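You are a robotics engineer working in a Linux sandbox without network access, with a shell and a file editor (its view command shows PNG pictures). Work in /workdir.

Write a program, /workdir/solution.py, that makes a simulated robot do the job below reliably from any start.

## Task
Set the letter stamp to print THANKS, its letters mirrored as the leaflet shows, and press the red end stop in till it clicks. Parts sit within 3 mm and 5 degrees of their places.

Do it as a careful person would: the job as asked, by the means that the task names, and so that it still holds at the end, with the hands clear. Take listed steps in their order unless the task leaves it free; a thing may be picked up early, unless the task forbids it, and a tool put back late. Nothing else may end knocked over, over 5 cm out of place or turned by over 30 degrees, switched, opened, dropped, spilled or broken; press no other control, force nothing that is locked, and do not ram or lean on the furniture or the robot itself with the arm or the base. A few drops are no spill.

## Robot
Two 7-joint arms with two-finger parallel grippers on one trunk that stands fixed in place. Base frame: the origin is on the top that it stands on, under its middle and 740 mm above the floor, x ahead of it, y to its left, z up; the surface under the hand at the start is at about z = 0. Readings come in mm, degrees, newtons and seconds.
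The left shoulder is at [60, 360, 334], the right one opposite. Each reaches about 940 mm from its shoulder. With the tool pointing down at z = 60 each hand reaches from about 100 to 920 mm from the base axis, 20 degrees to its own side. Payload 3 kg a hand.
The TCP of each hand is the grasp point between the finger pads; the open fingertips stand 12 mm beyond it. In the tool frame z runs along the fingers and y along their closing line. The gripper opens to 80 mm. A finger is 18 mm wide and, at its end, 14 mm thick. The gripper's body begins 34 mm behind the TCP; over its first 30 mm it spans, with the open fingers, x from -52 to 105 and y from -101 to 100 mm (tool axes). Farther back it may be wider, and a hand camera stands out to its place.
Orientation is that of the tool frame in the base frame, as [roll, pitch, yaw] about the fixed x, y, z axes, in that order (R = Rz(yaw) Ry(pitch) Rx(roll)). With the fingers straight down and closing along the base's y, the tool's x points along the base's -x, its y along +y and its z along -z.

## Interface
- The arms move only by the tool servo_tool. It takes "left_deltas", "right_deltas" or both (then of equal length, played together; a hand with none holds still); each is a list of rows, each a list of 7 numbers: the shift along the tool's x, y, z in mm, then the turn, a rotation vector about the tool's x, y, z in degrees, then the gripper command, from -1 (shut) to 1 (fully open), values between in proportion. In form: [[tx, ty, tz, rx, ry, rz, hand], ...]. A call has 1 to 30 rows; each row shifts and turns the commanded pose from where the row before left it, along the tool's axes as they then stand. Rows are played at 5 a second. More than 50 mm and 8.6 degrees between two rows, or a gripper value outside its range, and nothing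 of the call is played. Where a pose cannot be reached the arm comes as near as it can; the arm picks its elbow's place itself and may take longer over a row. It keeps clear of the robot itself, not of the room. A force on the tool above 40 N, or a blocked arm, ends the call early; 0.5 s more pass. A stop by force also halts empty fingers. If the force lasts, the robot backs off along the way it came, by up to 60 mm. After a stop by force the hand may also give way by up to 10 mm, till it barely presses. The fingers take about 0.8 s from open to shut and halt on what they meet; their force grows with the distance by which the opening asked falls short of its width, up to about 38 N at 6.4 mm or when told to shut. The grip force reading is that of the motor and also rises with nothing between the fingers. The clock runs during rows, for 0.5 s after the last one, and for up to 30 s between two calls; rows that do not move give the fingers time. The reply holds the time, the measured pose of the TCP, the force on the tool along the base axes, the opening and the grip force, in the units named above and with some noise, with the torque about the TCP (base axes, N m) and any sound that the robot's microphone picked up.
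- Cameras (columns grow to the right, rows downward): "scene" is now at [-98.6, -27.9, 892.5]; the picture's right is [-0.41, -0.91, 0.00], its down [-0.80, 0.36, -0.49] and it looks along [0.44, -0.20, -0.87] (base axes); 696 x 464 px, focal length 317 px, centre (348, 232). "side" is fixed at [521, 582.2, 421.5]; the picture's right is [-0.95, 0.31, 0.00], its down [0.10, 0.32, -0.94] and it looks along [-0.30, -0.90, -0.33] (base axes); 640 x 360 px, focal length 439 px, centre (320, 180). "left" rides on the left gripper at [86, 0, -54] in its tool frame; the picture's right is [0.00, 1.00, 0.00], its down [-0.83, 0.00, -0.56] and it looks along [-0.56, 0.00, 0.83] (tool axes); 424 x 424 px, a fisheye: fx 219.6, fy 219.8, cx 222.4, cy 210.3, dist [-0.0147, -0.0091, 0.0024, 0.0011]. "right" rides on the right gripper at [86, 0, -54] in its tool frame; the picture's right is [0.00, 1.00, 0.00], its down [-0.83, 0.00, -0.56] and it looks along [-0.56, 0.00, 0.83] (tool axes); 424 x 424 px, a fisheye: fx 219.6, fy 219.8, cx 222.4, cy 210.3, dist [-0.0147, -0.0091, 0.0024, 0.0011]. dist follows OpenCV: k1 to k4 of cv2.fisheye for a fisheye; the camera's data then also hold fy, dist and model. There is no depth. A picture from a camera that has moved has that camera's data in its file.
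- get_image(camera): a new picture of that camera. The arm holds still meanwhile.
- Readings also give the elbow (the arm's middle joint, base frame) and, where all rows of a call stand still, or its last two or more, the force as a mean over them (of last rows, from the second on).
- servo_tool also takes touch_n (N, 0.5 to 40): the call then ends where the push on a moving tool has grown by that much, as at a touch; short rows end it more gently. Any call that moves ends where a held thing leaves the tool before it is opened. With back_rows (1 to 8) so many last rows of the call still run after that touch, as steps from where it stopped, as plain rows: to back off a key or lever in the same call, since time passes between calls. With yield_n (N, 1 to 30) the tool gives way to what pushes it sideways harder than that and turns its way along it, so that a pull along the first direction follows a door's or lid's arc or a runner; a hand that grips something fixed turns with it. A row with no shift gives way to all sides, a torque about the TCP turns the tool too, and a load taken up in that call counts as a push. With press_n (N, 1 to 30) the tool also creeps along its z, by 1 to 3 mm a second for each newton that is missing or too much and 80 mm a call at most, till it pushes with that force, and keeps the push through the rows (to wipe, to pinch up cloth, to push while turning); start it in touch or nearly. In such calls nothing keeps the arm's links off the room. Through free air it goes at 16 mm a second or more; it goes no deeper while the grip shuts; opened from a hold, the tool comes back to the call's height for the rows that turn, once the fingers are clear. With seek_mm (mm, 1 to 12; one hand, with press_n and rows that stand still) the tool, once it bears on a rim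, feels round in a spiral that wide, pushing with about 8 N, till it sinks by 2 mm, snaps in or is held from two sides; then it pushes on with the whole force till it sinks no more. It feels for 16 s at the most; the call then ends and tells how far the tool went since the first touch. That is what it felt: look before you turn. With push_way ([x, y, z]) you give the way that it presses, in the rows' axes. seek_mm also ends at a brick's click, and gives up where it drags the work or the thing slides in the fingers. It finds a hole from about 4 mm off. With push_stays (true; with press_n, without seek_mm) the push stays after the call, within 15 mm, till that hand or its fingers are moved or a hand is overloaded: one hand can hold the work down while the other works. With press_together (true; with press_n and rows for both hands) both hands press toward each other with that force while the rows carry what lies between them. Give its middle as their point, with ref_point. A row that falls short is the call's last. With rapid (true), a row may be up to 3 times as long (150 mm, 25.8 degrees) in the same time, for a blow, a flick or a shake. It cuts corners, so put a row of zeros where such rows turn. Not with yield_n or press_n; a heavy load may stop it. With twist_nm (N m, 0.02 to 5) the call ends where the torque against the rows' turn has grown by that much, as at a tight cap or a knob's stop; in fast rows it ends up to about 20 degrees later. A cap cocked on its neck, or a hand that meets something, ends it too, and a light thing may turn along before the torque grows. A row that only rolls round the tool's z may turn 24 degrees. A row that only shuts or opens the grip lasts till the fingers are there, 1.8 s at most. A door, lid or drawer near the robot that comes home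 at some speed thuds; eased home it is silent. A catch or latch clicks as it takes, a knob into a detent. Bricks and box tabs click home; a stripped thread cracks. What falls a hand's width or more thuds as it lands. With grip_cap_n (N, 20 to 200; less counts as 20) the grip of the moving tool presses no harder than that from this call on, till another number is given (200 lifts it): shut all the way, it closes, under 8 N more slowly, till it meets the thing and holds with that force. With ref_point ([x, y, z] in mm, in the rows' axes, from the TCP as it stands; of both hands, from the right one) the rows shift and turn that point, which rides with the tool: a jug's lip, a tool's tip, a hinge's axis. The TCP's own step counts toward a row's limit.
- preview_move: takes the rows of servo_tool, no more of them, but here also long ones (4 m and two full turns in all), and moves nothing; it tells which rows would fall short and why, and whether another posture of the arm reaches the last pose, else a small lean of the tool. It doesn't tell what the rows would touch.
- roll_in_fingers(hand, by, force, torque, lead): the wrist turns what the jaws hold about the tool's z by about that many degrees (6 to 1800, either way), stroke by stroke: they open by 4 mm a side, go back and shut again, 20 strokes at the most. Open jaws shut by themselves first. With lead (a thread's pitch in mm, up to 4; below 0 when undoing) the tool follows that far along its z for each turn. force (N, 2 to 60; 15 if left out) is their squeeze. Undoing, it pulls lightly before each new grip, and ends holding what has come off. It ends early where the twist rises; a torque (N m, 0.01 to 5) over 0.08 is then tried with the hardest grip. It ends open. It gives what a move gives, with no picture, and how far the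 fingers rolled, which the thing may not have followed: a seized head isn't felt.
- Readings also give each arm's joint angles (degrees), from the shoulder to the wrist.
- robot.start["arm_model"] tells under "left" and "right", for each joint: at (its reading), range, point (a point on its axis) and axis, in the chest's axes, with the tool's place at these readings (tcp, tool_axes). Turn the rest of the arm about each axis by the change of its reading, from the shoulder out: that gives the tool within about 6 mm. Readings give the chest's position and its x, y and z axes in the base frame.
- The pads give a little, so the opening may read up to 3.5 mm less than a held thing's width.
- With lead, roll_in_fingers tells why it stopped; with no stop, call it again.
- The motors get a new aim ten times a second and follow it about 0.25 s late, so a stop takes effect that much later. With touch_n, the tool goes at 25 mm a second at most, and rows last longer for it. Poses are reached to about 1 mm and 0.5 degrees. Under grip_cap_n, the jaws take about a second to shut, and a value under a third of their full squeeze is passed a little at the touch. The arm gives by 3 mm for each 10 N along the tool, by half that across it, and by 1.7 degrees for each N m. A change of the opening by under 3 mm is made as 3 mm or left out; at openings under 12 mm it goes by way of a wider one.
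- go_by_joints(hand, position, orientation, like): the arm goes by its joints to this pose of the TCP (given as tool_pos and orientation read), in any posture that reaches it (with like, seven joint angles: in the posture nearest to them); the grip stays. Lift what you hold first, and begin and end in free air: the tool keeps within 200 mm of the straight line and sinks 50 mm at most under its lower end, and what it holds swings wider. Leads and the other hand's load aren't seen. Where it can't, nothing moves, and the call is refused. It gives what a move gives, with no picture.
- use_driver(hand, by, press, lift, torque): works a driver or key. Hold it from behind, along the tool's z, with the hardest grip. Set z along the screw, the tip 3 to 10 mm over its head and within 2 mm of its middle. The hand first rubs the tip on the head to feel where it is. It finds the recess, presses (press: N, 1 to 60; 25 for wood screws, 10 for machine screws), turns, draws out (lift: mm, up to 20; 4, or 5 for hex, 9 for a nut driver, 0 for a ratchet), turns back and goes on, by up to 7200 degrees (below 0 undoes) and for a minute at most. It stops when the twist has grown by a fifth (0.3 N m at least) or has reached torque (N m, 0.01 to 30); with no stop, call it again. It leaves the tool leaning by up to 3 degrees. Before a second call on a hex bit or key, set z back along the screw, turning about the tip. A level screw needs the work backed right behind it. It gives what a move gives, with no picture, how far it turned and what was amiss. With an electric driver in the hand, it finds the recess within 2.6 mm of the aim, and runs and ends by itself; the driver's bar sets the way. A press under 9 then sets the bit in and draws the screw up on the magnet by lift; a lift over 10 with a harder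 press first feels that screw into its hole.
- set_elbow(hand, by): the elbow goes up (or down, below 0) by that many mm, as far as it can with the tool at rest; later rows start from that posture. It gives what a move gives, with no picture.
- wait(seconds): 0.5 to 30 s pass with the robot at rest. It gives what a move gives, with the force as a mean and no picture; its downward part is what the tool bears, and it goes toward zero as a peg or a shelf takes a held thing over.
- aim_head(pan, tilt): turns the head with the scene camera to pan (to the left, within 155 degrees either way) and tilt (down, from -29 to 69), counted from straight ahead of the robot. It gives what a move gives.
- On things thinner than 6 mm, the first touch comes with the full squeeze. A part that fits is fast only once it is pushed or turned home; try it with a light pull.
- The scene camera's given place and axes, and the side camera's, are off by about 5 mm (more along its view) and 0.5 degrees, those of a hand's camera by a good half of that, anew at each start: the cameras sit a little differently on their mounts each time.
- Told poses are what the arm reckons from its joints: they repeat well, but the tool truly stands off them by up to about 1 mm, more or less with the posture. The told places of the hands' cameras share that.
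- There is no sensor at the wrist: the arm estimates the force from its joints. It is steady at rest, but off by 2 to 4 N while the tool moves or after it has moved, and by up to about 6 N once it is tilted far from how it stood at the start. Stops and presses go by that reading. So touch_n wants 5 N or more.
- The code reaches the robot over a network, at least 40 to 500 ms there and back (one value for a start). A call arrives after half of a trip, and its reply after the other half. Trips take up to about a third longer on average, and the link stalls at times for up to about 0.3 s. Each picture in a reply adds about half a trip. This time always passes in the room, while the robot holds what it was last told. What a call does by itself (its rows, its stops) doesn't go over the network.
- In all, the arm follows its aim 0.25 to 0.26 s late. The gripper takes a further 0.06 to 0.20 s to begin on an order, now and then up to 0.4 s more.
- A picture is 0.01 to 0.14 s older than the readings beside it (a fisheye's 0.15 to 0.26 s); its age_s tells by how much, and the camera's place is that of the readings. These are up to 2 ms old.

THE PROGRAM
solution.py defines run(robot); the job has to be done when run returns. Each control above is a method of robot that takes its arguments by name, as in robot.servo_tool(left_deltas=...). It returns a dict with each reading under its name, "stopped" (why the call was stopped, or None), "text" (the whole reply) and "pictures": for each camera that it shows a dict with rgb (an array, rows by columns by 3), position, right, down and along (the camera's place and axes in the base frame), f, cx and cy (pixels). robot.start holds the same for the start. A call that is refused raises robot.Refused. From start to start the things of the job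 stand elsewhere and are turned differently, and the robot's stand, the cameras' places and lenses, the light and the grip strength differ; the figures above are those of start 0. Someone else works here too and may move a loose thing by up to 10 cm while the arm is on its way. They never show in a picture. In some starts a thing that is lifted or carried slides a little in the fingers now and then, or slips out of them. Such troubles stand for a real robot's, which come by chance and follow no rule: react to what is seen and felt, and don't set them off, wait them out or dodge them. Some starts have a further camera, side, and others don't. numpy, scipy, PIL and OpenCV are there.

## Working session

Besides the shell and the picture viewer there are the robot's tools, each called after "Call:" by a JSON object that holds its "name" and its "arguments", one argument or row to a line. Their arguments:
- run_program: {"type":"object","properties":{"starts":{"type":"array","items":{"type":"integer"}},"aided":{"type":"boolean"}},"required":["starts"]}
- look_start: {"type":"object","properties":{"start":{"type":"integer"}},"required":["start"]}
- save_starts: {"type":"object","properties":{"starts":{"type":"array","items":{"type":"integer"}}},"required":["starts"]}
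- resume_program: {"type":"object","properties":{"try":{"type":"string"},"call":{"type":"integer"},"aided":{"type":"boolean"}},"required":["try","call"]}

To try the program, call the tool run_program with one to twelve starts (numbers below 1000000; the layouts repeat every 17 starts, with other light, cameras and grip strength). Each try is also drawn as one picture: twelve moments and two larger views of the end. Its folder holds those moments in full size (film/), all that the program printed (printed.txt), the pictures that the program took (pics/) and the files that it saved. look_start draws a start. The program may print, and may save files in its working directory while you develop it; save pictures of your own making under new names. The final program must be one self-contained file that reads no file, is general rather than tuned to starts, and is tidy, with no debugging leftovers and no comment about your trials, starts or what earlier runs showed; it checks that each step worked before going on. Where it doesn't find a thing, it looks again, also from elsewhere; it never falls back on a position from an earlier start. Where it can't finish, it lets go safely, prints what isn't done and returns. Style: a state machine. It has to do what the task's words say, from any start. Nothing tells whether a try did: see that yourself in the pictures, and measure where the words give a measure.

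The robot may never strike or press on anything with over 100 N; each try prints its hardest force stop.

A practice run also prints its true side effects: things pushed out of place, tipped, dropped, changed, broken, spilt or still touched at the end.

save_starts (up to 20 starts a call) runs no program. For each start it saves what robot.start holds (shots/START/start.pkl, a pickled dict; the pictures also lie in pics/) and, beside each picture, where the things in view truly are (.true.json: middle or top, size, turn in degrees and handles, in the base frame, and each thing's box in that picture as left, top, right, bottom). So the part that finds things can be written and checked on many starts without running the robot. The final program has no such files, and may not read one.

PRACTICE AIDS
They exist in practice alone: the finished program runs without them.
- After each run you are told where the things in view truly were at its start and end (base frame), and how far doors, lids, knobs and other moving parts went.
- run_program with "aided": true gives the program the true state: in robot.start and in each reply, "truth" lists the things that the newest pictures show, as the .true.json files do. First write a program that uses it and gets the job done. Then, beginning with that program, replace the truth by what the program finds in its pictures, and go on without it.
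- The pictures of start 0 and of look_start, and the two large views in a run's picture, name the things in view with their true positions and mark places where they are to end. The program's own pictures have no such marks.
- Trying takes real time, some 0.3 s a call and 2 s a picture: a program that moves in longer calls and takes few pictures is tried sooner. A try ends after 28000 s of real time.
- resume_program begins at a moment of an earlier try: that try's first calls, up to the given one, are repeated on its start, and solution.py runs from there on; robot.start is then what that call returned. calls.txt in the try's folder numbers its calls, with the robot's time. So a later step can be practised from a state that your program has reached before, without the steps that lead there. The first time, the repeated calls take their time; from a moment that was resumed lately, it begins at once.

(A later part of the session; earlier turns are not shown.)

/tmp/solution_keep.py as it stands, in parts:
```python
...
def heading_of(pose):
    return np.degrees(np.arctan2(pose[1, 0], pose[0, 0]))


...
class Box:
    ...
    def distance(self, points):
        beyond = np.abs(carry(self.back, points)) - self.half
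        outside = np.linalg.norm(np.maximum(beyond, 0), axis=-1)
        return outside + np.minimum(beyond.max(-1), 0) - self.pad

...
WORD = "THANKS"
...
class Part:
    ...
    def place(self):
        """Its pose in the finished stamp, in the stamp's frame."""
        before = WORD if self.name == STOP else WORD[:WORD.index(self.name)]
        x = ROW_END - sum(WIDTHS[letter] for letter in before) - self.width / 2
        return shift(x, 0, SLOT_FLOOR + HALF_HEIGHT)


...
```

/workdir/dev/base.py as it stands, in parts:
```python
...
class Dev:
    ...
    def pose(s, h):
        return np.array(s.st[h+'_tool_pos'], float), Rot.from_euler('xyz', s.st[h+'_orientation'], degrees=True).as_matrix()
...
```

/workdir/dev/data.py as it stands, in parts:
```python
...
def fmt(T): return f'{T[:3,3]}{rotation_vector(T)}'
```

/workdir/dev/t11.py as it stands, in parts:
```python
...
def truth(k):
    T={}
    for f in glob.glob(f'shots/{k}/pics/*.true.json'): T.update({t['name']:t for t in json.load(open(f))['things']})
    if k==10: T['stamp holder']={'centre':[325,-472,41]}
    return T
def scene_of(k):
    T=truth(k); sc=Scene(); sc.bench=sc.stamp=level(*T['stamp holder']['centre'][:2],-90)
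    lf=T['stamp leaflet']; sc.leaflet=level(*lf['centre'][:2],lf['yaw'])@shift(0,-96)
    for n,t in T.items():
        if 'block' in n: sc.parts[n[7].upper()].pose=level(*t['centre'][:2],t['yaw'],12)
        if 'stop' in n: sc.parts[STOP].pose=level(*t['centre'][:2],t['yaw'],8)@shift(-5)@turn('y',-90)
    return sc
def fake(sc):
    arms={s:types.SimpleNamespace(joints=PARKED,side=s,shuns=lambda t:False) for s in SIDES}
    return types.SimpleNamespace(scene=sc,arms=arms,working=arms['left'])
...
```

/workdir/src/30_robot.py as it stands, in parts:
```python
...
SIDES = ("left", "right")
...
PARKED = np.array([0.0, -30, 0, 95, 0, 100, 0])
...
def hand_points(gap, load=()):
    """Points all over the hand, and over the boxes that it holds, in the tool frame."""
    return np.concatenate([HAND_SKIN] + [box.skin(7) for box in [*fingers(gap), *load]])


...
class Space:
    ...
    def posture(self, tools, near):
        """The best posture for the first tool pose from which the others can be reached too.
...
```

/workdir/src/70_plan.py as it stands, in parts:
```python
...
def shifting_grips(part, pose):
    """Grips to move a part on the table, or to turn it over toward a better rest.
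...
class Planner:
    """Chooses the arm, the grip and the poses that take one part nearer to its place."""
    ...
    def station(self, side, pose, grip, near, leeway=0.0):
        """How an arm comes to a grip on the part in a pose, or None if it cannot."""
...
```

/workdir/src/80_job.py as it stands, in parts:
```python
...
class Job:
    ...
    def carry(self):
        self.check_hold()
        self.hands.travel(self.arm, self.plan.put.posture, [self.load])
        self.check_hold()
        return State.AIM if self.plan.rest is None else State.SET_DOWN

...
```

```bash
cd /workdir && cat src/70_plan.py; cat dev/build.sh
```

```text
# ---------------------------------------------------------------- planning

# hold: the tool's pose in the part's frame. width: of the part between the fingers.
Grip = namedtuple("Grip", "hold width cost")
# A tool pose at a part, the fingers' opening, a clear pose above it and the arm's posture there.
Station = namedtuple("Station", "tool opening hover posture cost")
# pose: the part's, as it is picked. rest: its pose on the table afterwards; None for the slot.
Plan = namedtuple("Plan", "part pose side grip pick put rest")

PAD_CLEARANCE = 2.0
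TURN_OVER_TILTS = ((48, -32), (-32, 48))


def padded_at(point, heading, tilt):
    """The tool pose that has the middle of the pads at a point."""
    return shift(*point) @ downward(heading, tilt) @ shift(*-PAD_MIDDLE)


def pad_reach(tilt):
    """How far a pad stands out from its middle, sideways and downward."""
    return carry(turn("y", tilt), PAD_CORNERS - PAD_MIDDLE).max(0)[[0, 2]]


def setting_grips(part):
    """Grips that leave the pads above the rim and clear of the neighbour as a part is set."""
    if part.name == STOP:
        options = [(0, tilt, abs(tilt - 72)) for tilt in (62, 72, 80, 90)]
    else:
        options = [(heading, tilt, 5 * abs(tilt) - 3 * min(tilt, 0))
                   for heading in (0, 180) for tilt in (0, 12, 24, 36, -12, -24)]
    for heading, tilt, cost in options:
        sideways, down = pad_reach(tilt)
        x = min(0, part.width / 2 - PAD_CLEARANCE - sideways)
        z = 7 if part.name == STOP else RIM - SLOT_FLOOR - HALF_HEIGHT + PAD_CLEARANCE + down
        yield Grip(padded_at((x, 0, z), heading, tilt), 2 * HALF_DEPTH, cost)


def shifting_grips(part, pose):
    """Grips to move a part on the table, or to turn it over toward a better rest.

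    Each comes with the hand's tilt at letting go and with the tilt at which the part would rest.
    """
    centre = pose[:3, 3]
    flat = pose[:3, np.abs(pose[2, :3]).argmin()]
    yaw = np.degrees(np.arctan2(flat[1], flat[0]))
    floor = carry(pose, part.corners)[:, 2].min()
    floor = RIM if SLOT_FLOOR - 3 < floor < RIM else floor
    top = carry(pose, part.body.corners())[:, 2].max()
    needed = part.turns_needed(pose)
    for step in range(0, 360, 15):
        heading, skew = yaw + step, abs((step + 45) % 90 - 45)
        across = carry(turn("z", -heading), carry(pose, part.corners) - centre)[:, 1]
        width = 2 * np.abs(across).max()
        for tilt in (0, 20, 40, 53, -18, -32):
            height = max(top - 3, floor + PAD_CLEARANCE + pad_reach(tilt)[1])
            tool = padded_at((*centre[:2], height), heading, tilt)
            cost = 300 * (needed > 0) + abs(tilt) + (40 + skew) * (skew > 0 or width > 30)
            yield Grip(inverse(pose) @ tool, width, cost), tilt, tilt
        for tilt, last in TURN_OVER_TILTS if skew == 0 and width < 31 else ():
            way = np.sign(last - tilt)
            turned = part.resting(downward(0, tilt + 90 * way) @ inverse(downward(heading, tilt))
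                                  @ pose)
            if part.turns_needed(turned) < needed:
                aside = way * max(0, PAD_CLEARANCE + 1 + pad_reach(last)[1] - turned[2, 3])
                height = max(centre[2], floor + PAD_CLEARANCE + pad_reach(tilt)[1])
                point = carry(level(*centre[:2], heading), (aside, 0, height))
                yield (Grip(inverse(pose) @ padded_at(point, heading, tilt), width, 0),
                       last, tilt + 90 * way)


class Planner:
    """Chooses the arm, the grip and the poses that take one part nearer to its place."""

    CHANGE_OF_ARM = 80
    # Ways up from a part, as (toward the camera's side, up), in the order of preference.
    WAYS_UP = ((0, 100), (0, 65), (-50, 75), (50, 75), (0, 40), (-60, 45), (60, 45))
    SLOT_LIFT = 45

    def __init__(self, hands, part, absent=None):
        self.scene, self.arms, self.part = hands.scene, hands.arms, part
        self.sides = sorted(SIDES, key=lambda side: side != hands.working.side)
        self.near = {side: hands.arms[side].joints for side in SIDES}
        obstacles = self.scene.obstacles(without=(part, absent))
        self.spaces = {side: Space(side, obstacles, PARKED) for side in SIDES}

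    def station(self, side, pose, grip, near, leeway=0.0):
        """How an arm comes to a grip on the part in a pose, or None if it cannot."""
        space, tool = self.spaces[side], pose @ grip.hold
        in_slot = self.scene.in_slot(pose)
        for play in (11, 6):
            points = HAND_SKIN if in_slot else hand_points(grip.width + play)
            room = space.hand_room(tool, points)[0] + leeway
            if room > 0:
                break
        if room <= 0 or carry(tool, points)[:, 2].min() < 1 or not space.posture([tool], near):
            return None
        load = carry(inverse(grip.hold), self.part.bounds.skin(8))
        forward = np.cross((0, 0, 1), tool[:3, 1])
        for rank, (out, up) in enumerate([(0, self.SLOT_LIFT)] if in_slot else self.WAYS_UP):
            tools = [shift(*share * (out * forward + (0, 0, up))) @ tool
                     for share in (1, 0.75, 0.5, 0.25)]
            rooms = space.hand_room(tools, np.vstack([points, load]) if out else points) + leeway
            found = (rooms.min() > 0 and rooms[0] > 5
                     and not any(map(self.arms[side].shuns, (tool, tools[0])))
                     and space.posture([*tools[::2], tool], near))
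            if found:
                cost = found[1] + 25 * rank + 12 * max(0, 4 - room) + 15 * (11 - play)
                return Station(tool, grip.width + play, tools[0], found[0], cost)
        return None

    def direct(self, pose, any_will_do=False):
        """The cheapest plan that sets the part with one grip, from a pose."""
        if self.part.turns_needed(pose):
            return None
        goal = self.scene.stamp @ self.part.place()
        options = [(grip.cost + self.CHANGE_OF_ARM * self.sides.index(side), side, grip, twin)
                   for side in self.sides for grip in setting_grips(self.part)
                   for twin in self.part.twins]
        best, least = None, np.inf
        for cost, side, grip, twin in sorted(options, key=lambda option: option[0]):
            if best and (any_will_do or cost + 100 > least):
                break
            pick = self.station(side, pose @ twin, grip, self.near[side])
            put = pick and self.station(side, goal, grip, pick.posture)
            if put and cost + pick.cost + put.cost < least:
                best = Plan(self.part, pose @ twin, side, grip, pick, put, None)
                least = cost + pick.cost + put.cost
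        return best

    def free_spots(self, start, count=10):
        """Roomy spots on the table, near a point and near the stamp, best first."""
        points = carry(self.scene.bench, lattice(span(-280, 280, 20), span(-220, 200, 20), [12]))
        room = np.min([box.distance(points) for box in self.spaces[self.sides[0]].all_boxes], 0)
        cost = (0.4 * np.linalg.norm(points - start, axis=1) - 3 * np.minimum(room, 90)
                + 0.6 * np.linalg.norm(points - self.scene.bench[:3, 3], axis=1))
        spots = []
        for k in np.argsort(cost):
            if room[k] > 35 and all(np.linalg.norm(points[k] - spot) > 55 for spot in spots):
                spots.append(points[k])
        return spots[:count]

    def places(self, side, grip, tilt, resting_tilt, start, near):
        """Stations at which a held part can be set down, each with how it will then rest."""
        back = inverse(grip.hold)
        for x, y, _ in self.free_spots(start):
            found = []
            for heading in range(0, 360, 30):
                leaning, rest = (downward(heading, angle) @ back for angle in (tilt, resting_tilt))
                leaning[:2, 3] = rest[:2, 3] = x, y
                put = self.station(side, self.part.resting(leaning), grip, near)
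                found += [(put, self.part.resting(rest))] if put else []
            yield from sorted(found, key=lambda option: option[0].cost)

    def leads_on(self, rest):
        """Whether the part could be set, or turned over further, from a pose."""
        if not self.part.turns_needed(rest):
            return self.direct(rest, any_will_do=True) is not None
        return any(self.station(side, rest, grip, PARKED) for side in self.sides
                   for grip, tilt, resting_tilt in shifting_grips(self.part, rest)
                   if tilt != resting_tilt)

    def by_way_of_table(self, away_from=None):
        """A plan that sets the part down where, or how, it can be gripped better."""
        pose, options = self.part.pose, []
        for grip, *tilts in sorted(shifting_grips(self.part, pose), key=lambda o: o[0].cost):
            if len(options) >= 6:
                break
            for side in self.sides:
                pick = self.station(side, pose, grip, self.near[side])
                cost = grip.cost + self.CHANGE_OF_ARM * self.sides.index(side)
                options += [(cost + pick.cost, side, grip, tilts, pick)] if pick else []
        for _, side, grip, tilts, pick in sorted(options, key=lambda option: option[0]):
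            places = self.places(side, grip, *tilts, pose[:3, 3], pick.posture)
            places = (place for place in places if away_from is None
                      or np.linalg.norm(place[1][:3, 3] - away_from) > 130)
            for put, rest in itertools.islice(places, 30):
                if self.leads_on(rest):
                    return Plan(self.part, pose, side, grip, pick, put, rest)
        return None

    def plan(self):
        return self.direct(self.part.pose) or self.by_way_of_table()


def plan_for(hands, part):
    """A plan for a part, or else one that clears away another part of the word that hems it in."""
    plan = Planner(hands, part).plan()
    others = [other for other in hands.scene.on_table()
              if other is not part and other.name in (*WORD, STOP)]
    for other in sorted(others, key=lambda other: apart(other.pose, part.pose)[0])[:3]:
        if plan is None and Planner(hands, part, absent=other).plan():
            plan = Planner(hands, other).by_way_of_table(away_from=part.pose[:3, 3])
    return plan


#!/bin/sh
# build.sh [final]
cd /workdir
cat src/*.py > solution.py
[ "$1" = final ] || cat dev/hooks.py >> solution.py
python3 -m py_compile solution.py && wc -l solution.py
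```

```bash
cd /workdir && cat src/80_job.py; cat dev/hooks.py dev/data.py dev/t11.py dev/ed.py
```

```text
# ---------------------------------------------------------------- the job

class State(Enum):
    CALIBRATE = auto()
    FIND_STAMP = auto()
    SURVEY = auto()
    CHOOSE = auto()
    SEARCH = auto()
    APPROACH = auto()
    GRIP = auto()
    CARRY = auto()
    SET_DOWN = auto()
    AIM = auto()
    LOWER = auto()
    CLOSE_UP = auto()
    CHECK_ROW = auto()
    PRESS = auto()
    INSPECT = auto()
    RECOVER = auto()
    WITHDRAW = auto()
    DONE = auto()


class Job:
    """The state machine: each state is a method that returns the next state."""

    MOST_SETBACKS = 16
    MOST_STEPS = 300
    TOUCH = 10.0
    HARDEST_PRESS = 32.0
    SLOT_DEPTH = RIM - SLOT_FLOOR
    # Places for the camera: in the base frame to find the stamp, then in the bench's frame.
    FIRST_LOOKOUTS = ((290, -100), (290, -30), (330, 120), (200, -150), (300, 300))
    SURVEY_LOOKOUTS = ((-200, -30), (0, -30), (200, -30))
    MORE_LOOKOUTS = ((0, -200), (200, -170), (-200, -190), (-200, 130), (0, 90), (200, 90),
                     (280, 0), (-320, 0), (-300, 280), (280, 260))

    def __init__(self, robot):
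        self.scene = Scene()
        self.hands = Hands(robot, self.scene)
        self.wanted = [self.scene.parts[name] for name in (*WORD, STOP)]
        self.plan = None
        self.hold = None  # the tool's pose in the frame of the part that it holds
        self.way_out = None  # a clear pose straight back from where the hand is at work
        self.last_seen = None  # where a part that has gone missing was last
        self.misses = 0  # how often the part in hand has not gone into the slot
        self.clicked = False
        self.faults = ["the stamp is not inspected"]

    def run(self):
        state, setbacks = State.CALIBRATE, 0
        for step in itertools.count():
            if state is State.DONE:
                break
            if step > self.MOST_STEPS or setbacks > self.MOST_SETBACKS:
                state = State.WITHDRAW
            try:
                state = getattr(self, state.name.lower())()
            except Setback as setback:
                print(f"{state.name}: {setback}")
                setbacks += 1
                state = State.DONE if state is State.WITHDRAW else State.RECOVER
        faults = [f"the {part.title} is not set" for part in self.wanted[len(self.scene.row):]]
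        faults += [] if self.clicked else ["the end stop has not clicked"]
        if faults or self.faults:
            print(f"Not done: {'; '.join(faults or self.faults)}.")
        else:
            print(f"Done: the stamp is set to {WORD} and its end stop has clicked.")

    @property
    def arm(self):
        return self.hands.working

    @property
    def next_part(self):
        return self.wanted[len(self.scene.row)]

    @property
    def load(self):
        """The box of the part in hand, in the tool's frame."""
        return self.plan.part.bounds.moved(inverse(self.hold))

    def look_at_table(self, point, height):
        view = self.hands.look_from((*point[:2], height))
        if view:
            self.scene.notice(view)
        return view

    def check_hold(self):
        if not self.arm.holding:
            raise Setback(f"the {self.plan.part.title} has slipped out")

    def in_slot_by(self, x, z):
        """The tool's pose that has the part in hand x along and z above its place."""
        return self.scene.stamp @ shift(x, 0, z) @ self.plan.part.place() @ self.hold

    def leave(self):
        """Back out of where the hand is at work."""
        self.arm.go(self.way_out, speed=60)
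        self.way_out = None

    def let_go(self):
        self.arm.open_to(self.plan.put.opening)
        self.hold = None
        self.leave()

    # -- the states

    def calibrate(self):
        for arm in self.hands.arms.values():
            for _ in range(3):
                mount, share = find_mount(arm.picture(), arm.gap)
                if share > 0.6:
                    arm.mount = mount
                    break
        self.arm.go(shift(z=max(0, 360 - self.arm.tool[2, 3])) @ self.arm.aim)
        return State.FIND_STAMP

    def find_stamp(self):
        scene, views = self.scene, []
        for x, y in self.FIRST_LOOKOUTS:
            scene.bench = None
            view = self.hands.look_from((x, y, 430), headings=(180, 210, 150))
            if not view:
                continue
            views.append(view)
            bench, score = find_holder(views, ((120, 620), (-700, 600)))
            if score < 0.6:
                continue
            scene.bench = bench if bench[0, 1] > 0 else bench @ turn("z", 180)
            view = self.hands.look_from((*bench[:2, 3], 400))
            if not view:
                continue
            views.append(view)
            bench, share = fit_holder(view, scene.bench, (5, 5, 0, 0, 0, 3), (5, 3, 2, 1.5))
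            leaflet, score = find_leaflet(views, bench)
            if share > 0.7 and score > 0.5:
                scene.bench, scene.stamp = bench, orient_holder(view, bench)
                scene.leaflet = leaflet
                return State.SURVEY
        raise Setback("the holder and the leaflet were not found")

    def survey(self):
        for x, y in self.SURVEY_LOOKOUTS:
            self.look_at_table(carry(self.scene.bench, (x, y, 0)), 290)
        return State.CHOOSE

    def choose(self):
        if self.scene.row == self.wanted:
            return State.INSPECT if self.clicked else State.PRESS
        part = self.next_part
        if part.pose is None:
            return State.SEARCH
        self.plan = plan_for(self.hands, part)
        if self.plan is None:
            self.last_seen, part.pose = part.pose[:3, 3], None
            raise Setback(f"no grip reaches the {part.title}")
        return State.APPROACH

    def search(self):
        """Look at whatever has not been made out yet, then from ever more places."""
        scene, part = self.scene, self.next_part
        lookouts = [carry(scene.bench, (x, y, 0))
                    for x, y in self.SURVEY_LOOKOUTS + self.MORE_LOOKOUTS]
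        if self.last_seen is not None:
            lookouts = sorted([self.last_seen, *lookouts],
                              key=lambda point: np.linalg.norm(point - self.last_seen))
        visited = []
        while part.pose is None:
            strays = [stray for stray in scene.strays
                      if all(np.linalg.norm(stray - point) > 25 for point in visited)]
            if strays:
                visited.append(min(strays, key=lambda p: np.linalg.norm(p - self.arm.tool[:3, 3])))
                self.look_at_table(visited[-1], 170) or self.look_at_table(visited[-1], 240)
            elif lookouts:
                self.look_at_table(lookouts.pop(0), 260)
            else:
                raise Setback(f"the {part.title} was not found")
        return State.CHOOSE

    def approach(self):
        """Hover over the part, and see that it still lies there and the way down is free."""
        scene, plan, part = self.scene, self.plan, self.plan.part
        self.hands.work_with(plan.side)
        self.arm.open_to(plan.pick.opening)
        self.hands.travel(self.arm, plan.pick.posture)
        view = self.arm.look()
        self.last_seen, part.seen_from = plan.pose[:3, 3], np.inf
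        scene.notice(view)
        if part.pose is not None and part.seen_from == np.inf:
            scene.find_again(view, part)
        if part.pose is None or part.seen_from == np.inf:
            if part.pose is not None:
                self.arm.shunned.append(plan.pick.hover)
            part.pose = None
            scene.notice(view)
            return State.CHOOSE
        pose = min((part.pose @ twin for twin in part.twins), key=lambda p: apart(p, plan.pose)[1])
        distance, angle = apart(pose, plan.pose)
        pick = distance < 10 and angle < 15 and Planner(self.hands, part).station(
            plan.side, pose, plan.grip, self.arm.joints, leeway=1.0)
        if not pick:
            return State.CHOOSE
        self.plan = plan._replace(pose=pose, pick=pick)
        return State.GRIP

    def grip(self):
        arm, part, pick = self.arm, self.plan.part, self.plan.pick
        arm.open_to(pick.opening)
        self.way_out = pick.hover
        arm.go(between(pick.tool, pick.hover, min(1, 45 / apart(pick.tool, pick.hover)[0])),
               speed=70)
        arm.go(pick.tool, speed=25, touch=self.TOUCH)
        arm.open_to(0)
        if not 2 * part.body.half.min() - 4 < arm.gap < self.plan.grip.width + 3:
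            raise Setback(f"the fingers missed the {part.title}")
        hold = inverse(self.plan.pose) @ arm.tool
        self.hold = hold @ shift(y=inverse(hold)[1, 3])  # the fingers centre the part
        part.pose, self.misses = None, 0
        self.leave()
        return State.CARRY

    def carry(self):
        self.check_hold()
        self.hands.travel(self.arm, self.plan.put.posture, [self.load])
        self.check_hold()
        return State.AIM if self.plan.rest is None else State.SET_DOWN

    def set_down(self):
        arm, part, put = self.arm, self.plan.part, self.plan.put
        self.way_out = put.hover
        arm.go(between(put.tool, put.hover, min(1, 30 / apart(put.tool, put.hover)[0])), speed=70)
        arm.move(put.tool, speed=15, touch=self.TOUCH)
        self.check_hold()
        self.let_go()
        part.pose, part.seen_from = self.plan.rest, np.inf
        return State.CHOOSE

    def aim(self):
        """Over the slot, see how the part sits in the fingers and where the slot is."""
        arm, plan = self.arm, self.plan
        view = arm.look()
        self.check_hold()
        hold = find_hold(view, plan.part, arm.tool, self.hold)
        if hold is None:
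            raise Setback(f"the {plan.part.title} is not seen between the fingers")
        self.hold = hold
        self.scene.follow_stamp(view, [self.load.moved(arm.tool, 1.0)])
        put = Planner(self.hands, plan.part).station(
            plan.side, self.scene.stamp @ plan.part.place(), plan.grip._replace(hold=hold),
            arm.joints, leeway=1.0)
        if put is None or apart(put.tool, plan.put.tool)[1] > 15:
            raise Setback(f"the {plan.part.title} has slid too far in the fingers")
        self.plan = plan._replace(put=put)
        return State.LOWER

    def lower(self):
        """Lower the part into the slot: a letter short of its place, the stop's peg in its hole."""
        arm, part = self.arm, self.plan.part
        pads = carry(self.hold, PAD_CORNERS)
        over_rim = self.SLOT_DEPTH + 2.5
        lowest = max(0.5, self.SLOT_DEPTH - HALF_HEIGHT + 1 - pads[:, 2].min())
        x = -3 - self.scene.slack() - max(0, pads[:, 0].max() - part.width / 2)
        x = max(x, -3.5) if part.name == STOP else x
        self.way_out, arm.heard = self.in_slot_by(x, Planner.SLOT_LIFT), ""
        arm.go(self.in_slot_by(x, 36), speed=40)
        arm.take_bearings()
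        if not arm.move(self.in_slot_by(x, over_rim), speed=20, touch=self.TOUCH):
            if part.name == STOP:
                x = 0.0
                arm.move(self.in_slot_by(x, over_rim), speed=5, touch=self.TOUCH)
            arm.move(self.in_slot_by(x, lowest), speed=8, touch=15)
        self.check_hold()
        pose = arm.tool @ inverse(self.hold)
        if pose[2, 3] > RIM + HALF_HEIGHT - 3.5:
            self.leave()
            self.misses += 1
            if self.misses < 3:
                return State.AIM
            raise Setback(f"the {part.title} does not go into the slot")
        if part.name != STOP:
            return State.CLOSE_UP
        part.pose = pose
        self.let_go()
        return State.CHECK_ROW

    def close_up(self):
        """Slide the letter up to the row, with the pads kept behind its front."""
        arm, part = self.arm, self.plan.part
        overhang = carry(self.hold, PAD_CORNERS)[:, 0].max() - part.width / 2 + 1
        if overhang > 0:
            pose, back = arm.tool @ inverse(self.hold), -(overhang + 1.5) * self.scene.stamp[:3, 0]
            arm.open_to(self.plan.put.opening)
            arm.go(shift(*back) @ arm.aim, speed=10)
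            arm.open_to(0)
            self.check_hold()
            self.hold = inverse(pose) @ arm.tool
        height = (arm.aim @ inverse(self.hold))[2, 3] - SLOT_FLOOR - HALF_HEIGHT
        self.way_out = self.in_slot_by(0, Planner.SLOT_LIFT)
        arm.move(self.in_slot_by(1.0, height), speed=5, touch=self.TOUCH)
        part.pose = arm.tool @ inverse(self.hold)
        self.let_go()
        return State.CHECK_ROW

    def check_row(self):
        scene, part = self.scene, self.plan.part
        view = self.arm.look()
        scene.follow_stamp(view)
        pose = scene.find_in_slot(view, part)
        self.last_seen, part.pose = carry(scene.stamp @ part.place(), (0, 0, 0)), pose
        if pose is None:
            raise Setback(f"the {part.title} is not seen in the slot")
        distance, angle = apart(pose, scene.stamp @ part.place())
        if distance > 3 or angle > 5:
            raise Setback(f"the {part.title} sits {distance:.0f} mm and {angle:.0f} degrees off")
        scene.row.append(part)
        print(f"The {part.title} is in the slot.")
        return State.CHOOSE

    def press(self):
        """Press the stop down with the shut fingers, harder and harder till it clicks."""
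        scene, stop = self.scene, self.scene.parts[STOP]
        sounds = self.arm.heard

        def fingertips_at(height, heading):
            return (scene.stamp @ stop.place() @ shift(-4, 0, HALF_HEIGHT + height)
                    @ downward(heading, 0) @ shift(z=-PAD_CORNERS[:, 2].max()))

        hover = self.hands.go_to_any([fingertips_at(40, heading) for heading in (0, 180)], 45)
        if hover is None:
            raise Setback("no hand reaches the end stop")
        arm, heading = self.arm, 0 if hover[:3, 0] @ scene.stamp[:3, 0] > 0 else 180
        scene.follow_stamp(arm.look())
        arm.open_to(0)
        self.way_out, arm.heard = hover, sounds
        arm.go(fingertips_at(14, heading), speed=25, touch=self.TOUCH, rest=2)
        unloaded = arm.force[2]
        for height in [9, 5, *range(2, -20, -2)]:
            stopped = arm.move(fingertips_at(height, heading), speed=6, rest=2)
            push, proud = arm.force[2] - unloaded, arm.tool[2, 3] - fingertips_at(0, heading)[2, 3]
            self.clicked = proud < 2.5 and ("snap" in arm.heard or "click" in arm.heard)
            if stopped or (self.clicked and push > 10) or push > (
                    self.HARDEST_PRESS if proud < 8 else 15):
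                break
        self.leave()
        if not self.clicked:
            if proud > 2.5:
                scene.row.pop().pose[2, 3] += proud
            raise Setback(f"the end stop stands {proud:.0f} mm proud and has not clicked")
        return State.INSPECT

    def inspect(self):
        """See from above that every part sits in its place."""
        scene, doubted = self.scene, self.wanted
        for x in (0, 40, -40):
            view = doubted and self.hands.look_from(carry(scene.stamp, (x, 0, 240)))
            if view and scene.follow_stamp(view):
                poses = [(part, scene.find_in_slot(view, part)) for part in doubted]
                doubted = [part for part, pose in poses if pose is None or np.any(
                    np.greater(apart(pose, scene.stamp @ part.place()), (3, 5)))]
        self.faults = [f"the {part.title} is not seen in its place" for part in doubted]
        return State.WITHDRAW

    def recover(self):
        """Back away, and have a part that is still in the fingers set down on the table."""
        arm = self.arm
        if self.hold is not None and not arm.holding:
            self.hold, self.last_seen = None, arm.tool[:3, 3]
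        if self.hold is None and arm.holding:
            arm.open_to(arm.gap + 8)
        way_out, self.way_out = self.way_out, None
        if way_out is not None:
            arm.move(way_out, touch=20)
        if self.hold is None:
            return State.FIND_STAMP if self.scene.leaflet is None else State.CHOOSE
        plan, tilt = self.plan, tilt_of(self.plan.pick.tool)
        for put, rest in Planner(self.hands, plan.part).places(
                arm.side, plan.grip, tilt, tilt, arm.tool[:3, 3], arm.joints):
            self.plan = plan._replace(put=put, rest=rest)
            return State.CARRY
        raise Setback(f"there is no room to set the {plan.part.title} down")

    def withdraw(self):
        """Leave nothing in the fingers, and the hand clear of the table's things."""
        if self.recover() is State.CARRY:
            self.carry()
            self.set_down()
        if self.scene.bench is not None:
            self.hands.travel(self.arm, PARKED)
        return State.DONE


def run(robot):
    Job(robot).run()


# ---- development only
import pickle, time, traceback
np.set_printoptions(suppress=True, precision=1, linewidth=200)
_LOG = open('trace.txt', 'w'); _VIEWS = []; _JOB = []
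def _say(*a): print(*a, file=_LOG, flush=True)
def _fmt(T): return f'{T[:3,3]}{rotation_vector(T)}'
_n0 = Arm._note
def _note(self, reply):
    r = _n0(self, reply); J = _JOB[0]
    h = ' '.join(l for l in reply['text'].splitlines() if 'heard' in l)
    if h: h += str([k for k in reply if 'heard' in k or 'sound' in k])
    t = self.tool; rel = carry(inverse(J.scene.stamp), t[:3,3]) if J.scene.stamp is not None else t[:3,3]
    _say(f"   #{_CALLS[0]} t{reply['time']:.0f} {self.side[0]} {t[:3,3]} rel{rel} h{heading_of(t):.0f} t{tilt_of(t):.0f} gap{self.gap:.1f} F{self.force} q{self.joints.round().astype(int).tolist()}", h, ('STOP ' + r) if r else '')
    return r
Arm._note = _note
_l0 = Arm.look
def _look(self):
    pics = []; p0 = self.picture
    def grab():
        pics.append(p0()); return pics[-1]
    self.picture = grab
    v = _l0(self); del self.picture; J = _JOB[0]
    _VIEWS.append(dict(call=_CALLS[0], picture=pics[0], tool=self.tool, mount=self.mount, gap=self.gap, side=self.side, hold=J.hold, part=J.plan and J.plan.part.name,
        bench=J.scene.bench, stamp=J.scene.stamp, leaflet=J.scene.leaflet, poses={n: None if p.pose is None else p.pose.copy() for n, p in J.scene.parts.items()}, row=[p.name for p in J.scene.row], state=_STATE[0],
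        joints={s: a.joints for s, a in J.hands.arms.items()}, strays=list(J.scene.strays)))
    _say(f'   look {len(_VIEWS)-1} (call {_CALLS[0]})'); return v
Arm.look = _look
_STATE = ['']; _CALLS = [0]
def _wrap(name):
    f = getattr(Job, name)
    def g(self):
        _STATE[0] = name; _say(name.upper(), f'cpu{time.process_time():.0f}')
        try: r = f(self)
        except Setback as e: _say('  SETBACK', e); raise
        if name == 'choose' and r is State.APPROACH:
            p = self.plan; _say('  plan', p.part.name, p.side, 'stage' if p.rest is not None else 'slot', 'tilt', round(tilt_of(p.pick.tool)), p.pose[:3,3], round(heading_of(p.pose)), 'up', p.pose[2,:3], '->', p.put.tool[:3,3], round(tilt_of(p.put.tool)))
        if name in ('survey', 'search'): _say('  known', {n: (*p.pose[:3,3].round().tolist(), round(heading_of(p.pose))) for n, p in self.scene.parts.items() if p.pose is not None and p not in self.scene.row}, 'strays', self.scene.strays)
        return r
    setattr(Job, name, g)
for _s in State:
    if _s is not State.DONE: _wrap(_s.name.lower())
_s0 = Scene.find_in_slot
def _fis(self, view, part):
    p = _s0(self, view, part); _say('  inslot', part.name, None if p is None else _fmt(inverse(self.stamp @ part.place()) @ p)); return p
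Scene.find_in_slot = _fis
_h0 = find_hold
def find_hold(view, part, tool, hold):
    h = _h0(view, part, tool, hold)
    _say('  hold change', part.name, None if h is None else _fmt(hold @ inverse(h))); return h
_f0 = fit_holder
def fit_holder(view, stamp, *a):
    r = _f0(view, stamp, *a); _say('  holder', r[0][:3,3], f'{heading_of(r[0]):.2f} share {r[1]:.2f}'); return r
_r0 = refine
def refine(*a, **k):
    m = _r0(*a, **k)
    if _STATE[0] not in ('survey', 'search', 'approach'): _say(f'    refine {m.part.name} {a[1].score:.2f}->{m.score:.2f}')
    return m
class _Counting:
    def __init__(self, robot): self._r = robot
    def __getattr__(self, k):
        v = getattr(self._r, k)
        if not callable(v) or k == 'Refused': return v
        def g(*a, **kw):
            _CALLS[0] += 1
            try: return v(*a, **kw)
            except self._r.Refused as e: _say('   REFUSED', k, str(e)[:120]); raise
        return g
def run(robot):
    job = Job(_Counting(robot)); _JOB.append(job)
    try: job.run()
    finally: pickle.dump(_VIEWS, open('views.pkl', 'wb'))
import sys,pickle,glob; sys.path.insert(0,'dev')
from cam import tile,save,grid
for f in sorted(glob.glob('src/*.py')): exec(compile(open(f).read(),f,"exec"))
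np.set_printoptions(suppress=True,precision=2,linewidth=200)
def toolpose(st,s):
    T=shift(*st[s+'_tool_pos']); T[:3,:3]=Rotation.from_euler('xyz',st[s+'_orientation'],True).as_matrix(); return T
def screens_(tool,gap): return [b.moved(tool,1.5) for b in HAND_BODY[:2]+fingers(gap)]
MOUNTS=pickle.load(open('dev/mounts.pkl','rb'))
RUNS=['005_start14','005_start3','005_start7']
def views():
    for run in RUNS:
        T,log=pickle.load(open(f'runs/{run}/log.pkl','rb'))
        for tag,s,p,st in log:
            tool=toolpose(st,s); yield run,T,tag,s,View(p,tool@MOUNTS[run,s],screens_(tool,80)),tool
def rect(v,pose,w,h,res):
    u,vv=np.meshgrid((np.arange(int(w/res))+.5)*res-w/2,(np.arange(int(h/res))+.5)*res-h/2)
    return v.sample(v.pixels(carry(pose,np.stack([u,-vv,0*u],-1))))
def u8(im): return np.clip(im,0,255).astype(np.uint8)
def load(run): return pickle.load(open(f'runs/{run}/views.pkl','rb'))
def view_of(d): return View(d['picture'],d['tool']@d['mount'],[b.moved(d['tool'],0.7) for b in HAND_BODY[:2]+fingers(d['gap']+2)])
def scene_from(d):
    sc=Scene(); sc.bench,sc.stamp,sc.leaflet=d['bench'],d['stamp'],d['leaflet']
    for n,p in d['poses'].items(): sc.parts[n].pose=p
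    sc.row=[sc.parts[n] for n in d['row']]; sc.strays=list(d.get('strays',[])); return sc
def fmt(T): return f'{T[:3,3]}{rotation_vector(T)}'
exec(open('dev/data.py').read())
import json,time,types
def truth(k):
    T={}
    for f in glob.glob(f'shots/{k}/pics/*.true.json'): T.update({t['name']:t for t in json.load(open(f))['things']})
    if k==10: T['stamp holder']={'centre':[325,-472,41]}
    return T
def scene_of(k):
    T=truth(k); sc=Scene(); sc.bench=sc.stamp=level(*T['stamp holder']['centre'][:2],-90)
    lf=T['stamp leaflet']; sc.leaflet=level(*lf['centre'][:2],lf['yaw'])@shift(0,-96)
    for n,t in T.items():
        if 'block' in n: sc.parts[n[7].upper()].pose=level(*t['centre'][:2],t['yaw'],12)
        if 'stop' in n: sc.parts[STOP].pose=level(*t['centre'][:2],t['yaw'],8)@shift(-5)@turn('y',-90)
    return sc
def fake(sc):
    arms={s:types.SimpleNamespace(joints=PARKED,side=s,shuns=lambda t:False) for s in SIDES}
    return types.SimpleNamespace(scene=sc,arms=arms,working=arms['left'])
if __name__=='__main__':
  for k in map(int,sys.argv[1:]):
    sc=scene_of(k); H=fake(sc); arms=H.arms; active='left'; line=f'{k}:'; t0=time.time()
    for n in [*WORD,STOP]:
        p=sc.parts[n]
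        if p.pose is None: line+=f' {n[0]}?'; continue
        for step in range(4):
            pl=plan_for(H,p)
            if pl is None: line+=f' {n[0]}:NONE'; break
            line+=f' {pl.part.name[0]}:{pl.side[0]}{tilt_of(pl.pick.tool):.0f}'+('*' if pl.rest is not None else '')+('n' if pl.pick.opening<pl.grip.width+10 else '')+('^' if abs(pl.pick.hover[2,3]-pl.pick.tool[2,3]-100)>1 else '')
            arms[active].joints=PARKED; active=pl.side; arms[active].joints=pl.put.posture; H.working=arms[active]
            if pl.rest is None: break
            pl.part.pose=pl.rest
        p.pose=sc.stamp@p.place(); sc.row.append(p)
    print(line,f'{time.time()-t0:.0f}s',flush=True)
def sub(f,a,b,n=1):
    f='/workdir/'+f; s=open(f).read(); assert a in s,(f,a); open(f,'w').write(s.replace(a,b,n))
def cut(f,a,b,new):
    """replace from marker a up to (not including) marker b"""
    f='/workdir/'+f; s=open(f).read(); i=s.index(a); j=s.index(b,i+1) if b else len(s); open(f,'w').write(s[:i]+new+s[j:])
```

```bash
cd /workdir && ls shots/13 shots/13/pics && python3 dev/t11.py 13 && python3 - <<'E'
exec(open('dev/t11.py').read().split("if __name__")[0])
for k in range(17):
    T=truth(k)
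    print(k,{n.replace('block','').replace('stamp','').replace('letter','').strip():[round(v) for v in t['centre'][:2]] for n,t in T.items()})
E
```

```text
shots/13:
pics
start.pkl

shots/13/pics:
000_left.json
000_left.png
000_left.true.json
000_right.json
000_right.png
000_right.true.json
000_scene.json
000_scene.png
000_scene.true.json
000_side.json
000_side.png
000_side.true.json
13: T:l36 H:r40*^ H:r36 A:r36 N:NONE K:l-18* K:l-0 S:l0 e:l-18* e:l-10 15s
0 {'t': [189, -255], 'h': [254, -324], 'a': [427, -137], 'n': [414, -225], 'k': [340, -370], 's': [410, -317], 'end stop': [393, 58], 'r': [265, -377], 'leaflet': [605, -103], 'holder': [325, -172], 'e': [335, 38]}
1 {'t': [228, -48], 'h': [364, -178], 'a': [393, -290], 'n': [151, -219], 'k': [288, -384], 's': [129, -26], 'end stop': [128, -147], 'r': [215, -427], 'leaflet': [537, -108], 'holder': [275, -222], 'e': [285, -12], 'gold diamond': [360, 163]}
2 {'t': [250, -265], 'h': [274, -320], 'a': [353, -392], 'n': [217, -35], 'k': [295, -500], 's': [249, -143], 'end stop': [282, -41], 'r': [265, -377], 'holder': [325, -172], 'leaflet': [589, -263], 'e': [335, 38], 'gold diamond': [410, 213]}
3 {'t': [205, -116], 'h': [221, -392], 'a': [433, -240], 'n': [278, 72], 'k': [315, -375], 's': [145, -244], 'end stop': [429, -136], 'r': [265, -377], 'leaflet': [600, -240], 'holder': [325, -172], 'e': [335, 38], 'gold diamond': [410, 213]}
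4 {'t': [100, -160], 'h': [427, -250], 'a': [424, -175], 'n': [331, 0], 'k': [159, -221], 's': [305, -112], 'end stop': [422, -301], 'leaflet': [603, -246], 'holder': [325, -272], 'r': [265, -477], 'gold diamond': [410, 113], 'e': [335, -62]}
5 {'t': [438, -58], 'h': [188, -234], 'a': [271, -309], 'n': [132, -139], 'k': [126, -46], 's': [339, 78], 'end stop': [235, -116], 'leaflet': [594, -66], 'r': [265, -377], 'holder': [325, -172], 'e': [335, 38], 'gold diamond': [410, 213]}
6 {'t': [460, 114], 'h': [382, -321], 'a': [309, -324], 'n': [436, -109], 'k': [410, -378], 's': [431, -256], 'end stop': [120, 13], 'r': [265, -377], 'leaflet': [596, -173], 'holder': [325, -172], 'e': [335, 38], 'gold diamond': [410, 213]}
7 {'t': [186, -82], 'h': [308, -437], 'a': [383, -345], 'n': [168, -198], 'k': [432, -164], 's': [216, 61], 'end stop': [230, -219], 'leaflet': [579, -228], 'r': [265, -377], 'holder': [325, -172], 'e': [335, 38]}
8 {'t': [392, -209], 'h': [307, -314], 'a': [192, -294], 'n': [226, -21], 'k': [221, -188], 's': [393, -295], 'end stop': [202, 90], 'leaflet': [582, -89], 'r': [265, -377], 'holder': [325, -172], 'e': [335, 38]}
9 {'t': [237, -246], 'h': [162, -184], 'a': [442, -195], 'n': [439, 55], 'k': [228, -134], 's': [335, -30], 'end stop': [332, 94], 'leaflet': [600, -218], 'r': [265, -377], 'holder': [325, -172], 'e': [335, 38], 'gold diamond': [410, 213]}
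10 {'t': [161, -576], 'h': [444, -475], 'a': [418, -612], 'n': [355, -218], 'k': [439, -364], 's': [219, -476], 'end stop': [217, -340], 'sample mosaic': [567, 148], 'gold diamond': [335, -2], 'r': [265, -677], 'beige diamond': [335, -87], 'leaflet': [607, -441], 'holder': [325, -472]}
11 {'t': [246, -124], 'h': [193, -213], 'a': [369, -476], 'n': [194, -25], 'k': [362, -35], 's': [490, 62], 'end stop': [177, -121], 'leaflet': [550, -223], 'holder': [325, -172], 'r': [265, -377], 'e': [335, 38], 'gold diamond': [410, 213]}
12 {'t': [468, -84], 'h': [259, -258], 'a': [376, -454], 'n': [471, 60], 'k': [451, -151], 's': [471, -233], 'end stop': [164, -202], 'leaflet': [605, -268], 'holder': [325, -172], 'e': [335, 38], 'r': [265, -377], 'gold diamond': [410, 213], 'beige diamond': [335, 213]}
13 {'t': [440, -48], 'h': [184, -437], 'a': [351, -539], 'n': [246, -329], 'k': [160, -234], 's': [222, -210], 'end stop': [399, -217], 'leaflet': [596, -148], 'holder': [325, -272], 'r': [265, -477], 'e': [335, -62], 'gold diamond': [410, 113], 'beige diamond': [335, 113]}
14 {'t': [243, 30], 'h': [179, -204], 'a': [407, -269], 'n': [236, -83], 'k': [403, -136], 's': [340, 88], 'end stop': [305, -28], 'leaflet': [598, -167], 'e': [335, 38], 'holder': [325, -172], 'gold diamond': [410, 298], 'r': [265, -377], 'beige diamond': [335, 213]}
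15 {'t': [352, -329], 'h': [191, -322], 'a': [221, -124], 'n': [185, -58], 'k': [244, -300], 's': [258, -211], 'end stop': [294, -21], 'leaflet': [594, -51], 'r': [265, -377], 'holder': [325, -172]}
16 {'t': [146, -217], 'h': [389, -178], 'a': [445, -121], 'n': [111, -16], 'k': [395, -226], 's': [397, -79], 'end stop': [235, 76], 'leaflet': [615, -173], 'e': [335, 38], 'holder': [325, -172], 'r': [265, -377], 'gold diamond': [335, 298], 'beige diamond': [335, 213], 'black diamond': [260, 213]}
```

View /workdir/shots/13/pics/000_scene.png

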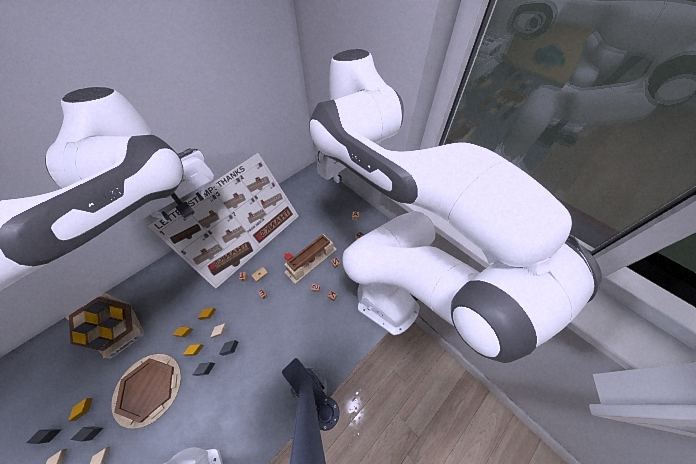

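```bash
cd /workdir && cat > dev/t13.py <<'E'
exec(open('dev/t11.py').read().split("if __name__")[0])
k=int(sys.argv[1]); n=sys.argv[2]
sc=scene_of(k); H=fake(sc)
for m in WORD:
    if m==n: break
    sc.parts[m].pose=sc.stamp@sc.parts[m].place(); sc.row.append(sc.parts[m])
p=sc.parts[n]; print(fmt(p.pose))
P=Planner(H,p)
for grip,t0,t1 in shifting_grips(p,p.pose):
    tool=p.pose@grip.hold
    sp=P.spaces['left']
    pts=hand_points(grip.width+6)
    rooms=[b.distance(carry(tool,pts)).min() for b in sp.all_boxes]
    i=int(np.argmin(rooms))
    if rooms[i]>-15: print(round(heading_of(tool)),t0,round(grip.width),'room',round(rooms[i],1),'box',i-len(sp.boxes),sp.all_boxes[i].pose[:3,3],[ (s,P.spaces[s].posture([tool],PARKED) is not None,P.station(s,p.pose,grip,PARKED) is not None) for s in SIDES])
E
python3 dev/t13.py 13 N
```

```text
[ 246. -329.   12.][  -0.   -0. -103.]
-28 0 31 room -10.1 box -6 [ 325.  -272.    42.5] [('left', True, False), ('right', True, False)]
-28 20 31 room -12.1 box 7 [  15. -360.   35.] [('left', False, False), ('right', False, False)]
-13 0 25 room -8.4 box -14 [ 325.  -338.    78.5] [('left', True, False), ('right', True, False)]
-13 20 25 room 4.9 box 7 [  15. -360.   35.] [('left', False, False), ('right', False, False)]
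-13 -18 25 room -13.3 box -6 [ 325.  -272.    42.5] [('left', True, False), ('right', True, False)]
2 0 31 room -11.2 box -13 [ 325.  -316.    78.5] [('left', True, False), ('right', True, False)]
2 20 31 room 3.6 box 7 [  15. -360.   35.] [('left', False, False), ('right', False, False)]
2 -18 31 room -12.5 box -6 [ 325.  -272.    42.5] [('left', True, False), ('right', True, False)]
2 -32 31 room -14.5 box -5 [ 325. -272.   29.] [('left', False, False), ('right', False, False)]
17 0 35 room -13.8 box -12 [ 325.  -291.    78.5] [('left', True, False), ('right', True, False)]
17 20 35 room 3.6 box 7 [  15. -360.   35.] [('left', False, False), ('right', False, False)]
32 0 36 room -12.2 box -12 [ 325.  -291.    78.5] [('left', True, False), ('right', True, False)]
32 20 36 room 4.9 box 7 [  15. -360.   35.] [('left', False, False), ('right', False, False)]
47 0 35 room -6.0 box -6 [ 325.  -272.    42.5] [('left', True, False), ('right', True, False)]
47 20 35 room -12.2 box 7 [  15. -360.   35.] [('left', False, False), ('right', False, False)]
62 0 32 room -12.5 box -6 [ 325.  -272.    42.5] [('left', True, False), ('right', True, False)]
152 0 31 room -10.1 box -6 [ 325.  -272.    42.5] [('left', True, False), ('right', True, False)]
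152 -18 31 room -8.8 box 7 [  15. -360.   35.] [('left', False, False), ('right', False, False)]
167 20 25 room -14.0 box -6 [ 325.  -272.    42.5] [('left', True, False), ('right', True, False)]
-178 20 31 room -12.6 box -5 [ 325. -272.   29.] [('left', True, False), ('right', True, False)]
-163 20 35 room -13.9 box -6 [ 325.  -272.    42.5] [('left', True, False), ('right', True, False)]
-148 20 36 room -12.6 box -5 [ 325. -272.   29.] [('left', True, False), ('right', True, False)]
-133 0 35 room -1.0 box -5 [ 325. -272.   29.] [('left', False, False), ('right', True, False)]
-133 20 35 room -12.0 box -6 [ 325.  -272.    42.5] [('left', True, False), ('right', True, False)]
-133 -18 35 room -8.9 box 7 [  15. -360.   35.] [('left', False, False), ('right', False, False)]
-118 0 32 room -12.5 box -6 [ 325.  -272.    42.5] [('left', True, False), ('right', True, False)]
```

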